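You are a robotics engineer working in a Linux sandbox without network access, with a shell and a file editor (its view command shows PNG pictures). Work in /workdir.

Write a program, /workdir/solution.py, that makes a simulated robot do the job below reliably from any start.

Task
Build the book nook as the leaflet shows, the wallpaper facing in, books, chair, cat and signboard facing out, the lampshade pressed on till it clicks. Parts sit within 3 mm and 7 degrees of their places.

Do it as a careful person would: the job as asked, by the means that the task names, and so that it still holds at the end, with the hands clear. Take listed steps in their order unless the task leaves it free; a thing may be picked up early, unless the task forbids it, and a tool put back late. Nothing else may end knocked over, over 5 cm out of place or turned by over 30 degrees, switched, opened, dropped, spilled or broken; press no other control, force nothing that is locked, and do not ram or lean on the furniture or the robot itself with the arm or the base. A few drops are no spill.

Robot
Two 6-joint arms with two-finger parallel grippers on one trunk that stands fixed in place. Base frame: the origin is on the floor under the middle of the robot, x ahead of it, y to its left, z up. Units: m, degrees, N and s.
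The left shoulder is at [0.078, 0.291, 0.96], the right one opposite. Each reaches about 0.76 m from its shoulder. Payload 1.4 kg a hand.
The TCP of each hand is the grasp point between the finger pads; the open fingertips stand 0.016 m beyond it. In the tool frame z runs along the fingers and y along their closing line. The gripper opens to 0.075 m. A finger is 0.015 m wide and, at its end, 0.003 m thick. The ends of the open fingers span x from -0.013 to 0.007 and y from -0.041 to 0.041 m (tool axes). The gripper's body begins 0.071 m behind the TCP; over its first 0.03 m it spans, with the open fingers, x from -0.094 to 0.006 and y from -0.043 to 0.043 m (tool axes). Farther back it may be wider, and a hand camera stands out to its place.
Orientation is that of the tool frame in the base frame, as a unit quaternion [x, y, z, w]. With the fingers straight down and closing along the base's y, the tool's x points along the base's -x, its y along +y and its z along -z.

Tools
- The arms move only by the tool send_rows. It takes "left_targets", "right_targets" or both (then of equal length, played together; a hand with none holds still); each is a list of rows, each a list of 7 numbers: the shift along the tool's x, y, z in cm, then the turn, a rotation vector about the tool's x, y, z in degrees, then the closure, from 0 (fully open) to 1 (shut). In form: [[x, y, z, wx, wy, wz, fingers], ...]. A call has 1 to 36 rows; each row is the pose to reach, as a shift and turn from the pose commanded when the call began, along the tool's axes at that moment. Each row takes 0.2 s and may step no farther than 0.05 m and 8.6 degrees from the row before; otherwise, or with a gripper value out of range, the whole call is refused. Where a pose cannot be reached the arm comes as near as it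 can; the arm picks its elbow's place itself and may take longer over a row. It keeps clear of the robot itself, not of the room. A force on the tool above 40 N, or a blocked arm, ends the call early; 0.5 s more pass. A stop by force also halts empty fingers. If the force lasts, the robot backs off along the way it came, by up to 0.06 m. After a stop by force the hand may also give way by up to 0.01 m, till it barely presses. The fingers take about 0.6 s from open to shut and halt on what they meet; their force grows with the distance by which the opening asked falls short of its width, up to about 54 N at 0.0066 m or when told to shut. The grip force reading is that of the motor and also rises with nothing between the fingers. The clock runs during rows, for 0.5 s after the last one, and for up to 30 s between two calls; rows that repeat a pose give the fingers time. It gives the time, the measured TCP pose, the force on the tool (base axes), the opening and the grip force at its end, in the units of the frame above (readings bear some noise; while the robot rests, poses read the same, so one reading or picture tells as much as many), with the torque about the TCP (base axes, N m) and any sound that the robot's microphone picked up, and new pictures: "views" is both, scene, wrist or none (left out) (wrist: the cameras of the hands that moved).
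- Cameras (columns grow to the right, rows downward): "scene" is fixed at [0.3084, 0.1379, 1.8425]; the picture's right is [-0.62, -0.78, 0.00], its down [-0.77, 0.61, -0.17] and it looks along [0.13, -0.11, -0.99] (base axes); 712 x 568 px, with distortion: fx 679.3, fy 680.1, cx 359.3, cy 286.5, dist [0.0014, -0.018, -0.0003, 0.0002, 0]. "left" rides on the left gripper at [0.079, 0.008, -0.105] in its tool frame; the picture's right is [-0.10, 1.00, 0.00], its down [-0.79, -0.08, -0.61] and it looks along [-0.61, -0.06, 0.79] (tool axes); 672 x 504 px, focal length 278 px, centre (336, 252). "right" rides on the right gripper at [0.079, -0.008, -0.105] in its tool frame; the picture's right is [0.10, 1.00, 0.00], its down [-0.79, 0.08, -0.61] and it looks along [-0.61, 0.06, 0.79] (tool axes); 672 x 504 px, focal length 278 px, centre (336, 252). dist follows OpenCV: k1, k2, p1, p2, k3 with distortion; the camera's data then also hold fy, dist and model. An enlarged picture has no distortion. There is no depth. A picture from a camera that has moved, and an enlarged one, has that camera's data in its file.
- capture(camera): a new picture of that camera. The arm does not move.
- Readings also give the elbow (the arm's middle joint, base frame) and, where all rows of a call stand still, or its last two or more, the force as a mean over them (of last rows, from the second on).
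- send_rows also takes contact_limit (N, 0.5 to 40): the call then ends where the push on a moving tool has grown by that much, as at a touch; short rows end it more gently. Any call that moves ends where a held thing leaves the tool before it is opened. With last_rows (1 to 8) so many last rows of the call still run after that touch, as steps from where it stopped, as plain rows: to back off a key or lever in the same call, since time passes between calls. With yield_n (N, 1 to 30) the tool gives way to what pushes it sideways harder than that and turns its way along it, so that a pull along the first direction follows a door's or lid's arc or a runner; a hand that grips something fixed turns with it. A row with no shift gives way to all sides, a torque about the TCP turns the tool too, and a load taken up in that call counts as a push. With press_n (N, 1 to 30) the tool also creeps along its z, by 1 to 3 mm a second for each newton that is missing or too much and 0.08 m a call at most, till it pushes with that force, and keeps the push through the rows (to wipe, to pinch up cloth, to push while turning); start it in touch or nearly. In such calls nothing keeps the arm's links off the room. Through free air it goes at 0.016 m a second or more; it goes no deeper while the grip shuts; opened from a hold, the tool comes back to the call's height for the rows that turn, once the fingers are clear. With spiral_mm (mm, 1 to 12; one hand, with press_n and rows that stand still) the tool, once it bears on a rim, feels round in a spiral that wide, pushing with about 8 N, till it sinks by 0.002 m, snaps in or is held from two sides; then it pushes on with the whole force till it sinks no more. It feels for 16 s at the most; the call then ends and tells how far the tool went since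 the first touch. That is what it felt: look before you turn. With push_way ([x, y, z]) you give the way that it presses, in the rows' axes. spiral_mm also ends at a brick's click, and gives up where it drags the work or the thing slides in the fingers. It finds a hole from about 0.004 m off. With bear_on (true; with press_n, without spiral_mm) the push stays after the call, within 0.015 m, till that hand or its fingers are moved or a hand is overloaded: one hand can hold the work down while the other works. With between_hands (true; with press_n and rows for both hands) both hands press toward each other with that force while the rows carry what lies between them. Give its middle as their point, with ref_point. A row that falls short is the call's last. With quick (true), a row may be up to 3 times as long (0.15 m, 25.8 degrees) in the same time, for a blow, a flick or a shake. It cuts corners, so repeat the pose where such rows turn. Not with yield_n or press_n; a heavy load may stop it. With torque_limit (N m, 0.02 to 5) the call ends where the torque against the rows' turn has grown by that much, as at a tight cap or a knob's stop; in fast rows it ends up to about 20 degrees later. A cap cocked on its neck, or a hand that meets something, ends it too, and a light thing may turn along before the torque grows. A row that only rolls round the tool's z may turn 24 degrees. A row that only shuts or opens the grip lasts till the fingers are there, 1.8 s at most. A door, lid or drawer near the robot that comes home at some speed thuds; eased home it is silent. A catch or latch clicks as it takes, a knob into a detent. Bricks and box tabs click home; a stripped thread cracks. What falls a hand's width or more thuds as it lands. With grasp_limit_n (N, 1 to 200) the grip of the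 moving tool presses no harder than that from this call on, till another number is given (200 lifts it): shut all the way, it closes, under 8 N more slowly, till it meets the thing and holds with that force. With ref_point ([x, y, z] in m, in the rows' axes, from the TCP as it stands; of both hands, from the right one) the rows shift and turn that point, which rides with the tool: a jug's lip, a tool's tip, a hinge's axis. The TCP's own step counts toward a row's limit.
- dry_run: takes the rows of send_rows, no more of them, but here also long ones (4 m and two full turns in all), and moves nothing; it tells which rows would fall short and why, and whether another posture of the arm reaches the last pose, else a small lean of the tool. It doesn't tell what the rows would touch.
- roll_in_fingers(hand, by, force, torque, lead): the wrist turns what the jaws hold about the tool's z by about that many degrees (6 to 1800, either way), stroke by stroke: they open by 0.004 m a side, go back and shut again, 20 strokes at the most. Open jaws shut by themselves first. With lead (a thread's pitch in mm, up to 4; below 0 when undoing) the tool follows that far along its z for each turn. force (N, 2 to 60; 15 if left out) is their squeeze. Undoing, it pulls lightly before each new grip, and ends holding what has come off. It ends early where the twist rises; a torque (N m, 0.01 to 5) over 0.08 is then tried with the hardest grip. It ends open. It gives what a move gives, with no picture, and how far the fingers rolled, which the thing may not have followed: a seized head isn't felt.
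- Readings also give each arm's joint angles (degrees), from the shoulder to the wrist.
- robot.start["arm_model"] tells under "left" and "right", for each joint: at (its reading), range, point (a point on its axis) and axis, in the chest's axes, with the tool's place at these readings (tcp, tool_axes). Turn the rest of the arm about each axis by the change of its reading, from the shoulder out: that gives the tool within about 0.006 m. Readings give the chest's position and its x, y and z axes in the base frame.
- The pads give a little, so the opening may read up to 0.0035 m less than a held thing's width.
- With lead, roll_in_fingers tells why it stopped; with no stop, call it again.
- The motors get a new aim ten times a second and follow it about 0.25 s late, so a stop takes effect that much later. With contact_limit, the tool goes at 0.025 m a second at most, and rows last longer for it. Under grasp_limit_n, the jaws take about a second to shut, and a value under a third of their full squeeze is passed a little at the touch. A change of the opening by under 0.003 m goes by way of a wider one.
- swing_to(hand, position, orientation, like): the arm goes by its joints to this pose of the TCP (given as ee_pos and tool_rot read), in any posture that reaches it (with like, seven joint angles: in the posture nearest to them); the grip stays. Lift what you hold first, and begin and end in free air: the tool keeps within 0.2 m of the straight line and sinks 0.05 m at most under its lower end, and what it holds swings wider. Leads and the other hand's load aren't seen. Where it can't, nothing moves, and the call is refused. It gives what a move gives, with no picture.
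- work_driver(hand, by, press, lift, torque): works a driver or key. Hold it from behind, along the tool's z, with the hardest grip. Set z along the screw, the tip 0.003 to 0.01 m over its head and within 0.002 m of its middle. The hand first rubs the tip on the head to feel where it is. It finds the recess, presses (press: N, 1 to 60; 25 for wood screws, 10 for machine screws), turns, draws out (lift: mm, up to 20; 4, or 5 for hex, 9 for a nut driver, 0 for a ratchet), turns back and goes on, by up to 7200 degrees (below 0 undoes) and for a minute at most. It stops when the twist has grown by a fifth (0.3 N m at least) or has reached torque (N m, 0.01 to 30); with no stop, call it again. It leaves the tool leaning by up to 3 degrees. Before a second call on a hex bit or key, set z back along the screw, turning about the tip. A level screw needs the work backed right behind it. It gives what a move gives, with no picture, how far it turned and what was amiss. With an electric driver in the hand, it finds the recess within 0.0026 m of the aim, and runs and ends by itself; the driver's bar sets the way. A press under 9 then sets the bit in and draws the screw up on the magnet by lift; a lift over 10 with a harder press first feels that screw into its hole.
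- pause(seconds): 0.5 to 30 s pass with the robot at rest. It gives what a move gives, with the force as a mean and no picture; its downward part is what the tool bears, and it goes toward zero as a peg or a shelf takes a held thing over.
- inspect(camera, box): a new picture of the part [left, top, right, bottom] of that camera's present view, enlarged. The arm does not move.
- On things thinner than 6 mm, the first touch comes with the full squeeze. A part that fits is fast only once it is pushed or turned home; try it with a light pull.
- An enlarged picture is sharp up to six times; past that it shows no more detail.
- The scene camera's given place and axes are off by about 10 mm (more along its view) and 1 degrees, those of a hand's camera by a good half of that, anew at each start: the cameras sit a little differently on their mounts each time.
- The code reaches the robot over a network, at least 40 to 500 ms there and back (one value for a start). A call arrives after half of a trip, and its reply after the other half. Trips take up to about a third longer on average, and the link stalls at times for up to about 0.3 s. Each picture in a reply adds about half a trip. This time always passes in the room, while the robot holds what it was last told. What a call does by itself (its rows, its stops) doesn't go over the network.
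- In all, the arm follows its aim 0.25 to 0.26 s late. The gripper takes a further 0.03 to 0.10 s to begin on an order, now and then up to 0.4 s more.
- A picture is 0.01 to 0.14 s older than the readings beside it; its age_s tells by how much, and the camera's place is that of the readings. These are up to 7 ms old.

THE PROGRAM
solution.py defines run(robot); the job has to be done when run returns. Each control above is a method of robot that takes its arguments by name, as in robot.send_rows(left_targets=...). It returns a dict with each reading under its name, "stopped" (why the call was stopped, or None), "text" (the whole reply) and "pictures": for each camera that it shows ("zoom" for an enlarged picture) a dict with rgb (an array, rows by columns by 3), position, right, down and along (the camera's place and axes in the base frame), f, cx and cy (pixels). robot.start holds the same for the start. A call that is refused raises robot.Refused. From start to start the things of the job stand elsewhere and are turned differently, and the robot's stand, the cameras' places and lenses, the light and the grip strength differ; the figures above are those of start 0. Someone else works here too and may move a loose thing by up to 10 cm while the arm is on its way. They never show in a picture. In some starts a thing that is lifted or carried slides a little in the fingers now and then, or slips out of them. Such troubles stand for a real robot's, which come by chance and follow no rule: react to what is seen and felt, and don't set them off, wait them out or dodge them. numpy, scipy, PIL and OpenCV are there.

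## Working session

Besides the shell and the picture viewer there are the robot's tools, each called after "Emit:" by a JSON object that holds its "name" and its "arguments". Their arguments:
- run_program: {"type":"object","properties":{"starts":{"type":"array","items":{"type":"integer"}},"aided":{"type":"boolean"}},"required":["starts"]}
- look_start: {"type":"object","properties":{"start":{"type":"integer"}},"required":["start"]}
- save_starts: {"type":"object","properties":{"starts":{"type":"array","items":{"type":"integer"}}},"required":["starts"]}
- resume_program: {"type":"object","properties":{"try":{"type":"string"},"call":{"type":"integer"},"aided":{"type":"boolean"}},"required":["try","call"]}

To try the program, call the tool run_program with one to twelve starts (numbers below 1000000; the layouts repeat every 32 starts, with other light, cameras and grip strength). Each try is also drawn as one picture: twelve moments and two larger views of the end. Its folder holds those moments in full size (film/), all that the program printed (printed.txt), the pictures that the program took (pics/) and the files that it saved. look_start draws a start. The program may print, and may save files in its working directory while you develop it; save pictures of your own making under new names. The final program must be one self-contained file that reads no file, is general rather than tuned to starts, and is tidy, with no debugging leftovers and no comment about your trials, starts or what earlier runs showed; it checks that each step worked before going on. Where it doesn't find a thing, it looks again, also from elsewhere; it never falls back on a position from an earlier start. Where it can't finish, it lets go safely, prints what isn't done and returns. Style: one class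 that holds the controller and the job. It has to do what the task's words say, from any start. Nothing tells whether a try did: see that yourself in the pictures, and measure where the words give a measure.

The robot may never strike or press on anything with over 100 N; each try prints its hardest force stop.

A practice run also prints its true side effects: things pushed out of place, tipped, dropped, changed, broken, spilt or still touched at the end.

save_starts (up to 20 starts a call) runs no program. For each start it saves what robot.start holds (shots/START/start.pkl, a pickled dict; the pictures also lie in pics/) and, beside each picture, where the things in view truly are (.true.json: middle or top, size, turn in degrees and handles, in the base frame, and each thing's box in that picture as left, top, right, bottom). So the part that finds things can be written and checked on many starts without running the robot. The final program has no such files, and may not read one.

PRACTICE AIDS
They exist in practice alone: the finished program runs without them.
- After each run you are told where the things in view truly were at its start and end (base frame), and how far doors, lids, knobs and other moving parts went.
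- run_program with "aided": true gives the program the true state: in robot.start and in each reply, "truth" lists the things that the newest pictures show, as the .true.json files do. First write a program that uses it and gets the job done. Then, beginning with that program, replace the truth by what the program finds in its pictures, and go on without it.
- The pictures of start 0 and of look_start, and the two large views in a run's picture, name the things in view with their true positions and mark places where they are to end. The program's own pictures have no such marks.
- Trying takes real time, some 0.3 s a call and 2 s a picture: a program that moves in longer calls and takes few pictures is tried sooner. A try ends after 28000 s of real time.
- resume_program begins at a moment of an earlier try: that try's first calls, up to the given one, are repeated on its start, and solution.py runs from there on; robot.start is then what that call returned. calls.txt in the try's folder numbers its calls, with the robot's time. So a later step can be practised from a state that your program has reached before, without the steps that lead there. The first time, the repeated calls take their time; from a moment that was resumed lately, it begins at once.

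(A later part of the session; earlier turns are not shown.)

```bash
cd /workdir && grep -n -A22 "calibrate left" runs/013_start36/log.txt | cut -c1-140 | tail -60; cat runs/013_start36/printed.txt | head -20; cat tmp/mont.py; cat tmp/new.py
```

```text
87-> survey t134 c52 cpu55
88-      fit p36 s floor 0.44 n431 d [-2.9 -4.2  3.7  0.1 -0.3 -1.5] sd [19.5  5.4 17.3  1.   0.9  3.7] 0.2s
89-      fit p36 s floor 0.90 n434 d [ 3.4  4.2  4.2 -0.1  0.2 -1.6] sd [19.2  5.4 16.9  1.   0.9  3.7] 0.2s
90-    recognise floor 1.5 [515.8  70.  755.  108.4]
91-      fit p36 s floor 0.90 n434 d [ 4.4 -0.1  4.2 -0.1  0.2  0. ] sd [18.9  5.4 16.7  1.   0.9  3.7] 0.2s
92-      fit p37 s wall rack 0.09 n243 d [-7.4 -0.5  0.3  0.  -0.   9.2] sd [6.  5.7 1.6 0.2 0.2 3.8] 0.2s
93-      fit p37 s wall rack 0.10 n238 d [ 6.9 16.3  0.  -0.   0.   4.2] sd [6.  5.7 1.6 0.2 0.2 3.8] 0.2s
94-    recognise wall rack 0.44 [487.9 296.6 755.   82.5]
95-      fit p38 s wall rack 0.16 n226 d [ 8.3  4.6 -0.4 -0.  -0.   0.2] sd [5.3 6.1 1.6 0.2 0.2 3.8] 0.2s
96-      fit p38 s wall rack 0.16 n227 d [-8.8 -0.2  0.5 -0.   0.   0. ] sd [5.3 6.1 1.6 0.2 0.2 3.8] 0.2s
97-    recognise wall rack 0.469 [423.2 346.8 755.   -6.5]
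98-      fit p39 s wall rack 0.29 n177 d [19.3 -7.8 -2.4 -0.1 -0.1 -0.6] sd [7.  5.2 1.4 0.2 0.2 3.8] 0.1s
--
165:> calibrate left t134 c75 cpu84
166-      fit p58 l floor 0.10 n356 d [ 0.3  6.4  0.2 -0.   0.8 -0.6] sd [ 8.  10.1 13.9  2.2  1.3  2. ] 0.1s
167-      fit p60 l floor 0.26 n350 d [-9.8  1.5 -8.5  0.  -2.3 -2.1] sd [8.4 5.5 6.6 1.1 1.4 1.3] 0.1s
168-      fit p61 l floor 0.28 n338 d [ -4.  -12.6 -18.8  -0.7  -2.7  -2.4] sd [4.3 5.2 6.8 1.  1.2 1.5] 0.1s
169-      fit p62 l floor 0.30 n305 d [-1.5 -0.6 11.2 -0.8  1.4 -0. ] sd [4.6 5.2 5.6 1.3 1.  1.1] 0.1s
170-> calibrate right t194 c86 cpu93
171-      fit p64 r floor 0.87 n368 d [ 19.6  -3.7 -32.6   3.2   0.3  -1.3] sd [ 8.2  5.9 12.   1.2  1.6  1.9] 0.1s
172-      fit p66 r floor 0.96 n396 d [-4.9 -8.6  3.2 -1.8  1.5 -1.6] sd [6.2 3.9 6.3 1.1 0.5 0.5] 0.1s
173-      fit p67 r floor 0.86 n412 d [ 2.6  1.1  0.3 -0.2  0.5  0.3] sd [3.3 3.6 3.7 0.6 0.5 0.4] 0.2s
174-      fit p68 r floor 0.95 n443 d [ 4.  -1.3  4.3 -0.2 -1.1 -0. ] sd [2.7 2.2 2.3 0.4 0.3 0.3] 0.1s
175-      fit p69 r floor 0.93 n441 d [ 5.7 -5.   5.1 -0.3 -1.1  0.1] sd [2.4 2.3 2.4 0.3 0.3 0.2] 0.1s
176-      fit p70 s floor 0.92 n444 d [-0.4  0.1 -0.5 -0.   0.1 -0. ] sd [3.1 3.  0.5 0.1 0.1 1. ] 0.2s
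177-> survey t236 c101 cpu97
178-      fit p72 s floor 0.44 n432 d [-2.9 -4.2  3.7  0.1 -0.3 -1.5] sd [19.5  5.4 17.3  1.   0.9  3.7] 0.2s
179-      fit p72 s floor 0.90 n434 d [ 3.4  4.2  4.2 -0.1  0.2 -1.6] sd [19.2  5.4 16.9  1.   0.9  3.7] 0.2s
180-    recognise floor 1.5 [515.8  70.  755.  108.4]
181-      fit p72 s floor 0.91 n434 d [ 4.4 -0.1  4.2 -0.1  0.2 -0. ] sd [18.9  5.4 16.7  1.   0.9  3.7] 0.2s
182-      fit p73 s wall rack 0.12 n244 d [-9.7 -6.5 -0.5  0.   0.  11.6] sd [6.  5.7 1.6 0.2 0.2 3.8] 0.2s
183-      fit p73 s wall rack 0.10 n237 d [ 8.9 15.8 -0.1  0.  -0.   5.2] sd [6.  5.7 1.6 0.2 0.2 3.8] 0.2s
184-    recognise wall rack 0.524 [492.8 293.1 755.   84.9]
185-      fit p74 s wall rack 0.16 n227 d [ 8.1  4.9 -0.4 -0.  -0.   0.4] sd [5.3 6.1 1.6 0.2 0.2 3.8] 0.2s
186-      fit p74 s wall rack 0.16 n228 d [-8.9 -0.3  0.5 -0.1  0.   0. ] sd [5.3 6.1 1.6 0.2 0.2 3.8] 0.2s
187-    recognise wall rack 0.477 [423.1 347.2 755.   -6.3]
--
255:> calibrate left t236 c124 cpu127
256-      fit p94 l floor 0.23 n370 d [-26.1  -4.1  38.4  -1.9   2.7  -6.1] sd [13.7  5.9 21.9  2.   2.6  1.8] 0.1s
257-      fit p96 l floor 0.08 n324 d [ 3.9 -0.1 -0.6 -0.3 -0.3 -0. ] sd [5.4 8.9 6.2 1.5 1.8 1.2] 0.1s
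258-      fit p97 l floor 0.08 n310 d [-6.  10.  -2.5  2.   0.8 -0.1] sd [4.2 7.7 6.3 1.3 1.1 1.2] 0.2s
259-      fit p98 l floor 0.15 n328 d [ 1.6 -2.7 -5.7 -0.  -1.1 -0.7] sd [4.  4.  8.4 1.1 1.4 1.4] 0.2s
260-      fit p99 l floor 0.26 n266 d [ 1.5 -5.  -1.8 -0.6  0.1  0.6] sd [4.  6.4 5.8 1.2 0.9 1.2] 0.1s
261-> calibrate right t306 c140 cpu138
262-      fit p106 s floor 0.92 n444 d [-0.16  0.12 -0.5   0.    0.11 -0.06] sd [3.1 3.  0.5 0.1 0.1 1. ] 0.2s
263-left offsets [-0. -0. -0. -0. -0.  0.] sag [ 0. -0.  0.] backlash [-0.  0. -0.] eye [-0.  0.  0.  0.  0.  0.] lag [-0.15  0.01 -0.11 -0.
264-right offsets [ 0.  0. -0. -0. -0.  0.] sag [-0. -0. -0.] backlash [ 0. -0.  0.] eye [-0. -0.  0.  0. -0. -0.] lag [-2.9  6.  -5.2 -3.3 
265-leaflet [673.3 -21.  740.  -94.4]
266-small rack [369.7 290.8 755.  -92.4]
267-floor [522.9  38.6 754.9 110.4]
268-red shelf [ 456.  -204.   740.  -146.1]
269-green shelf [ 308.8 -221.4  740.  -179.7]
270-blue shelf [ 504.8 -302.1  740.  -131.5]
271-pot plant [ 401.5 -133.9  740.     0.1]
272-lamp stand [ 358.8 -157.2  740.    -0. ]
273-lampshade [ 561.4 -217.2  740.    -0.1]
274-armchair [ 421.5 -333.4  739.9  159.2]
275-table disc [ 573.1 -291.4  740.    -0.1]
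276-teapot [ 491.4 -111.3  740.   119.5]
277-railing [368.3 255.3 755.  -92.4]
TROUBLE the floor plate cannot be seen well enough
missing ['wall rack', 'footstool', 'table leg', 'window wall', 'picture wall', 'clock wall'] 332 [155] 148.038480786
import sys, cv2, numpy as np
def mont(files, out, cols=3, scale=1.0, label=True):
    ims=[]
    for f in files:
        im=cv2.imread(f) if isinstance(f,str) else f
        if scale!=1: im=cv2.resize(im,None,fx=scale,fy=scale,interpolation=cv2.INTER_AREA)
        im=im.copy()
        if label and isinstance(f,str): cv2.putText(im,f.split('/')[-1][:-4],(5,16),0,0.5,(0,255,255),1)
        ims.append(im)
    h=max(i.shape[0] for i in ims); w=max(i.shape[1] for i in ims)
    cols=min(cols,len(ims)); rows=-(-len(ims)//cols)
    o=np.zeros((rows*h,cols*w,3),np.uint8)
    for k,i in enumerate(ims): o[k//cols*h:k//cols*h+i.shape[0],k%cols*w:k%cols*w+i.shape[1]]=i
    cv2.imwrite(out,o)
if __name__=='__main__':
    mont(sys.argv[3:],'/workdir/tmp/a.png',int(sys.argv[1]),float(sys.argv[2]))
import sys,pickle,time,glob,json,os
for f in ['geom','vision','kit','belief','arm','room','eyes','job']: exec(compile(open(f'/workdir/src/{f}.py').read(),f'/workdir/src/{f}.py','exec'))
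sys.path.insert(0,'/workdir/tmp'); from mont import mont
np.set_printoptions(precision=2,suppress=True,linewidth=170)
class Fake:
    def __init__(s,n): s.start=pickle.load(open(f'/workdir/shots/{n}/start.pkl','rb'))
class Scene:
    """offline robot with scene zooms from tiles"""
    def __init__(s,n,run='012'):
        s.D=D=pickle.load(open(f'/workdir/runs/{run}_start{n}/D.pkl','rb')); s.start=D['start']; s.truth=D['start']['truth']; s.calls=0
        W=D['whole']; h,w=W['rgb'].shape[:2]; s.big=np.zeros((4*h,4*w,3),np.uint8); base=View(W)
        for b,p,_ in D['tiles']:
            v=View(p); xs,ys=np.meshgrid(np.arange(4*b[0],4*b[2]),np.arange(4*b[1],4*b[3]))
            px=v.project(base.eye+base.rays(np.stack([(xs+.5)/4-.5,(ys+.5)/4-.5],-1))).astype(np.float32)
            s.big[ys,xs]=cv2.remap(p['rgb'],px[...,0],px[...,1],cv2.INTER_LINEAR,borderMode=cv2.BORDER_REPLICATE)
    def inspect(s,camera,box):
        s.calls+=1; W=dict(s.D['whole']); h,w=W['rgb'].shape[:2]; k=w/(box[2]-box[0])
        if k>1.01:
            M=np.array([[4/k,0,4*box[0]+2/k-.5],[0,4/k,4*box[1]+2/k-.5]]); src=s.big if k>3 else cv2.GaussianBlur(s.big,(0,0),1.6/k)
            W.update(rgb=cv2.warpAffine(src,M,(w,h),flags=cv2.INTER_CUBIC|cv2.WARP_INVERSE_MAP,borderMode=cv2.BORDER_REPLICATE),f=W['f']*k,cx=(W['cx']-box[0])*k,cy=(W['cy']-box[1])*k)
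        return {'pictures':{'zoom':W}}
```

```bash
cd /workdir && python3 -c "
import cv2,numpy as np
R='runs/013_start36/'
ims=[cv2.resize(cv2.imread(R+f'p{n:03d}.jpg'),(500,380)) for n in (22,24,27,28,32,33)]
cv2.imwrite('tmp/m.jpg',np.vstack([np.hstack(ims[:3]),np.hstack(ims[3:])]))
"; ls runs/013_start36/pics | head -8
```

```text
000_left.json
000_left.png
000_right.json
000_right.png
000_scene.json
000_scene.png
007_zoom.json
007_zoom.png
```

View /workdir/tmp/m.jpg

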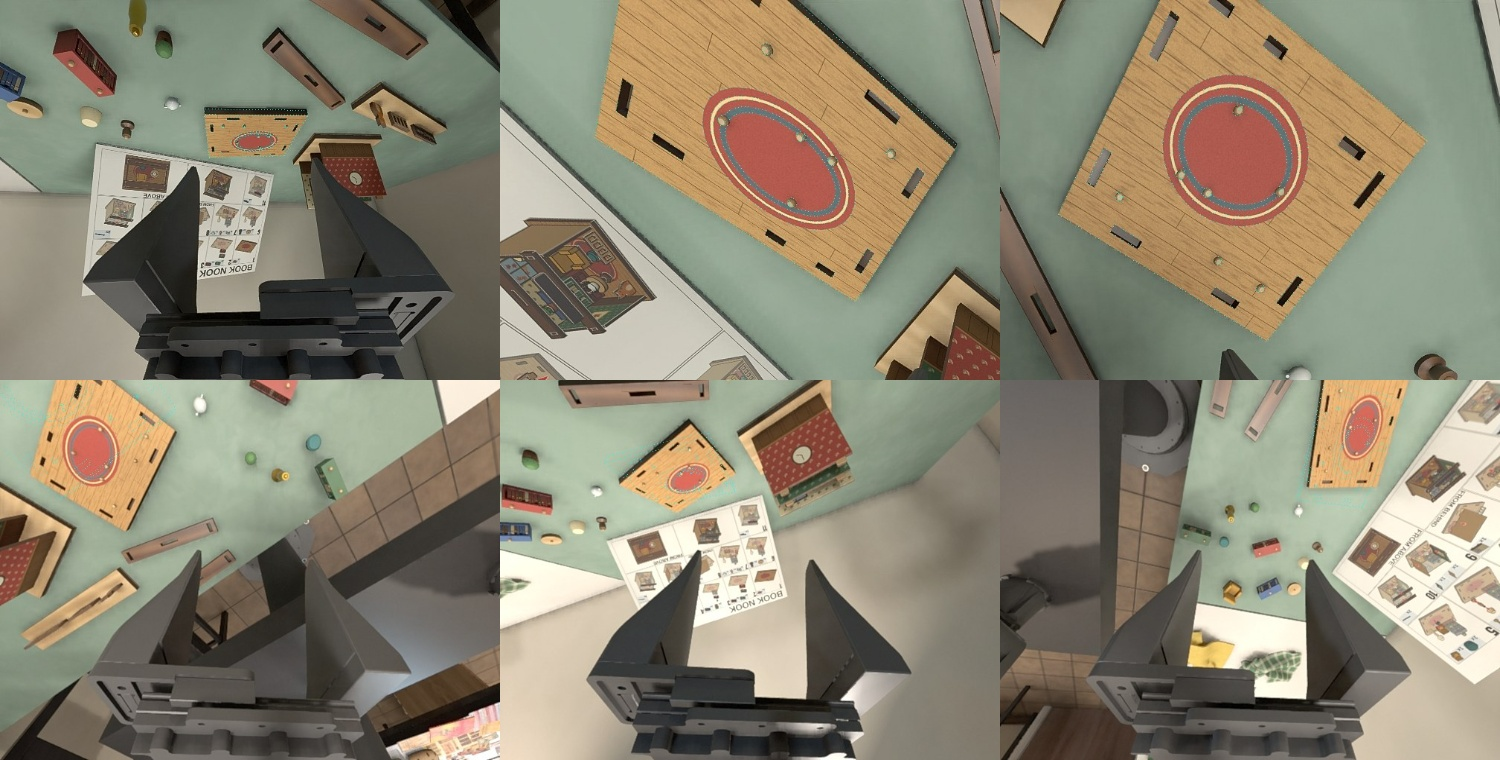

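```bash
cd /workdir && grep -n "call \|lag" runs/013_start36/log.txt runs/013_start37/log.txt | cut -c1-420; sed -n 1,70p runs/013_start36/calls.txt | cut -c1-150
```

```text
runs/013_start36/log.txt:263:left offsets [-0. -0. -0. -0. -0.  0.] sag [ 0. -0.  0.] backlash [-0.  0. -0.] eye [-0.  0.  0.  0.  0.  0.] lag [-0.15  0.01 -0.11 -0.02  0.18 -0.18] fric [0.22 0.5  0.49 0.33 0.43 0.44]
runs/013_start36/log.txt:264:right offsets [ 0.  0. -0. -0. -0.  0.] sag [-0. -0. -0.] backlash [ 0. -0.  0.] eye [-0. -0.  0.  0. -0. -0.] lag [-2.9  6.  -5.2 -3.3 -4.  -5.3] fric [0.05 0.05 0.05 0.05 0.05 0.05]
runs/013_start37/log.txt:97:left offsets [ 1.   0.4 -1.2 -0.9  1.8 -0.2] sag [0.3 1.  2.9] backlash [-0.18 -0.07 -0.01] eye [ 1.2 -0.1 -2.5 -0.2  0.1  0.1] lag [ 0.07  0.06 -0.22  0.23  0.09  0.1 ] fric [0.3 0.6 0.6 0.5 0.3 0.4]
runs/013_start37/log.txt:98:right offsets [ 0.8  0.1 -0.8 -2.5  1.6 -4.4] sag [0.3 1.3 1.6] backlash [-0.12 -0.02 -0.12] eye [ 8.  -3.8  7.9 -0.4 -0.1 -0.6] lag [ 0.04  0.02 -0.24  0.27 -0.    0.12] fric [0.3 0.8 0.8 0.6 0.5 0.3]
runs/013_start37/log.txt:137:left offsets [ 1.   0.4 -1.2 -0.9  1.8 -0.1] sag [0.5 0.7 3.4] backlash [-0.19 -0.08 -0.01] eye [ 1.2  0.  -2.5 -0.2  0.1  0.1] lag [ 0.5  0.5 -0.6  0.5 -0.3  0.7] fric [0.1 0.8 0.3 0.2 0.2 0.3]
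runs/013_start37/log.txt:138:right offsets [ 0.7  0.  -0.8 -2.6  1.7 -4.2] sag [-0.3  1.9  1.3] backlash [-0.14 -0.02 -0.14] eye [ 7.9 -3.3  7.8 -0.2 -0.  -0.7] lag [ 0.07  0.1  -0.15 -0.12 -0.01  0.05] fric [0.2 0.8 0.7 0.6 0.4 0.3]
1 2.4 s swing_to
2 6.8 s send_rows
3 8.3 s swing_to
4 12.7 s send_rows
5 12.8 s inspect
6 15.3 s inspect
7 18.7 s inspect
8 19.6 s inspect
9 20.8 s inspect
10 22.8 s inspect
11 26.1 s inspect
12 28.7 s inspect
13 31.0 s inspect
14 33.5 s inspect
15 37.5 s inspect
16 40.0 s inspect
17 42.7 s inspect
18 43.7 s inspect
19 44.5 s inspect
20 46.9 s inspect
21 49.1 s inspect
22 49.7 s inspect
23 50.3 s inspect
24 50.7 s inspect
25 51.1 s inspect
26 57.3 s send_rows
27 57.4 s inspect
28 57.6 s inspect
29 63.9 s send_rows
30 64.0 s inspect
31 68.9 s send_rows
32 69.0 s inspect
33 73.2 s send_rows
34 73.3 s inspect
35 78.8 s send_rows
36 78.9 s inspect
37 87.3 s send_rows
38 88.6 s send_rows
39 96.8 s send_rows
40 98.5 s send_rows
41 98.7 s inspect
42 98.9 s inspect
43 106.4 s send_rows
44 106.5 s inspect
45 112.2 s send_rows
46 112.3 s inspect
47 118.4 s send_rows
48 118.5 s inspect
49 125.3 s send_rows
50 125.4 s inspect
51 133.9 s send_rows
52 134.1 s inspect
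53 134.6 s inspect
54 136.5 s inspect
55 139.4 s inspect
56 140.3 s inspect
57 141.4 s inspect
58 143.1 s inspect
59 143.5 s inspect
60 143.9 s inspect
61 147.2 s inspect
62 149.4 s inspect
63 150.9 s inspect
64 152.6 s inspect
65 155.1 s inspect
66 157.3 s inspect
67 159.5 s inspect
68 160.3 s inspect
69 160.9 s inspect
70 162.6 s inspect
```

View /workdir/runs/013_start36/film.png

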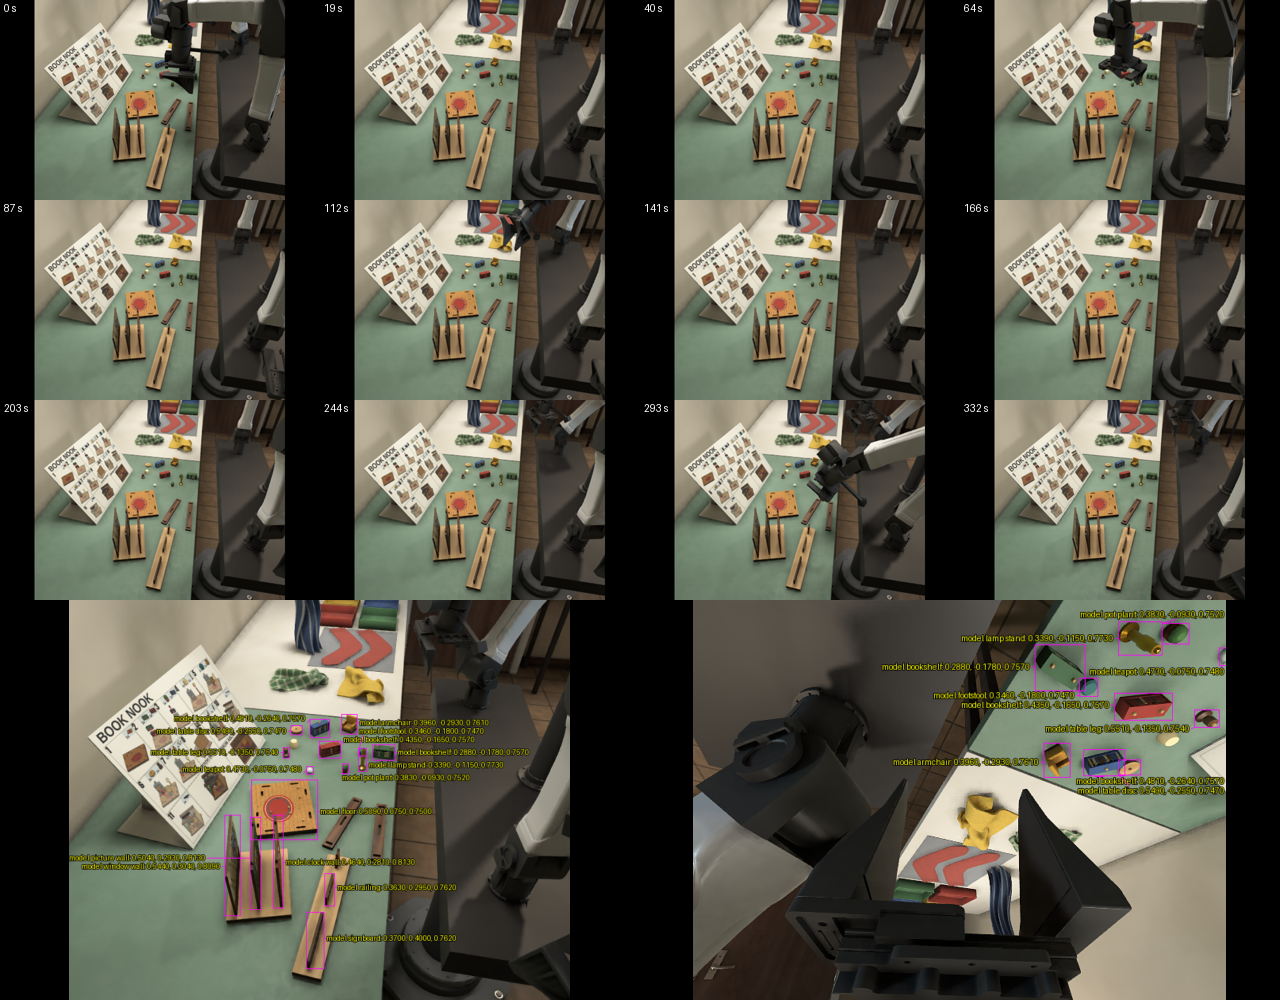

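```bash
cd /workdir && python3 -c "
import cv2,numpy as np
R='runs/013_start36/'
ims=[cv2.resize(cv2.imread(f),(712,568)) for f in (R+'pics/000_scene.png',R+'p003.jpg',R+'p005.jpg',R+'p020.jpg')]
cv2.imwrite('tmp/m.jpg',np.vstack([np.hstack(ims[:2]),np.hstack(ims[2:])]))
"; ls runs/013_start36/pics | wc -l;  ls runs/013_start36/pics | grep png | tr '\n' ' '; cat tmp/t6.py; ls runs | tr '\n' ' '
```

```text
218
000_left.png 000_right.png 000_scene.png 007_zoom.png 008_zoom.png 009_zoom.png 011_zoom.png 012_zoom.png 013_zoom.png 014_zoom.png 016_zoom.png 017_zoom.png 018_zoom.png 020_zoom.png 021_zoom.png 023_zoom.png 024_zoom.png 025_zoom.png 026_zoom.png 028_zoom.png 029_zoom.png 030_zoom.png 031_zoom.png 032_zoom.png 035_zoom.png 036_zoom.png 039_zoom.png 041_zoom.png 044_zoom.png 047_zoom.png 054_zoom.png 055_zoom.png 058_zoom.png 061_zoom.png 064_zoom.png 067_zoom.png 070_zoom.png 071_zoom.png 072_zoom.png 073_zoom.png 074_zoom.png 075_zoom.png 077_zoom.png 078_zoom.png 079_zoom.png 080_zoom.png 081_zoom.png 083_zoom.png 084_zoom.png 085_zoom.png 086_zoom.png 088_zoom.png 089_zoom.png 090_zoom.png 091_zoom.png 092_zoom.png 093_zoom.png 094_zoom.png 096_zoom.png 097_zoom.png 099_zoom.png 100_zoom.png 103_zoom.png 105_zoom.png 108_zoom.png 110_zoom.png 115_zoom.png 116_zoom.png 119_zoom.png 121_zoom.png 123_zoom.png 126_zoom.png 128_zoom.png 129_zoom.png 130_zoom.png 131_zoom.png 132_zoom.png 133_zoom.png 135_zoom.png 136_zoom.png 137_zoom.png 138_zoom.png 139_zoom.png 140_zoom.png 141_zoom.png 142_zoom.png 144_zoom.png 145_zoom.png 146_zoom.png 147_zoom.png 148_zoom.png 149_zoom.png 150_zoom.png 151_zoom.png 152_zoom.png 153_zoom.png 157_zoom.png 158_zoom.png 161_zoom.png 164_zoom.png 168_zoom.png 171_zoom.png 175_zoom.png 176_zoom.png 179_zoom.png 181_zoom.png 183_zoom.png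 185_zoom.png 188_zoom.png exec(open('/workdir/tmp/new.py').read())
_r=BookNook.recognise
def rec(self,eye,view,thing,at):
    r=_r(self,eye,view,thing,at); line.append(f'{thing.name[:7]} {100*r[0]:.0f}'); return r
BookNook.recognise=rec; BookNook.hands=lambda s:[]
ims=[]
for n in map(int,sys.argv[1:]):
    s=Scene(n); job=BookNook(s); line=[]; t0=time.time(); job.survey(); v=job.picture(job.scene)
    im=v.rgb[:,:,::-1].copy()
    for t in job.things.values():
        if t.known:
            for u in np.int32(visible_edges(v,[t.body],job.bodies([t]),900)[1]+.5): im[u[1],u[0]]=(255,255,0)
            cv2.putText(im,t.name[:7],tuple(np.int32(v.project(t.pose[:3,3])+(5,-8)).tolist()),0,.35,(0,0,255))
    print(n,' | '.join(line),f'{time.time()-t0:.0f}s','MISSING',[t.name for t in job.things.values() if not t.known]); ims.append(im)
    pickle.dump(dict(mat=job.mat,poses={t.name:t.pose for t in job.things.values() if t.known}),open(f'/workdir/tmp/lay{n}.pkl','wb'))
mont(ims,f'/workdir/tmp/a{sys.argv[1]}.png',2)
002_start1 003_start1 004_start0 005_start0 005_start10 005_start5 006_start10 006_start5 007_start10 008_start10 009_start10 010_start5 011_start5 012_start32 012_start33 012_start34 012_start35 012_start36 012_start37 012_start38 012_start39 012_start40 012_start41 012_start42 012_start43 013_start36 013_start37 
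```

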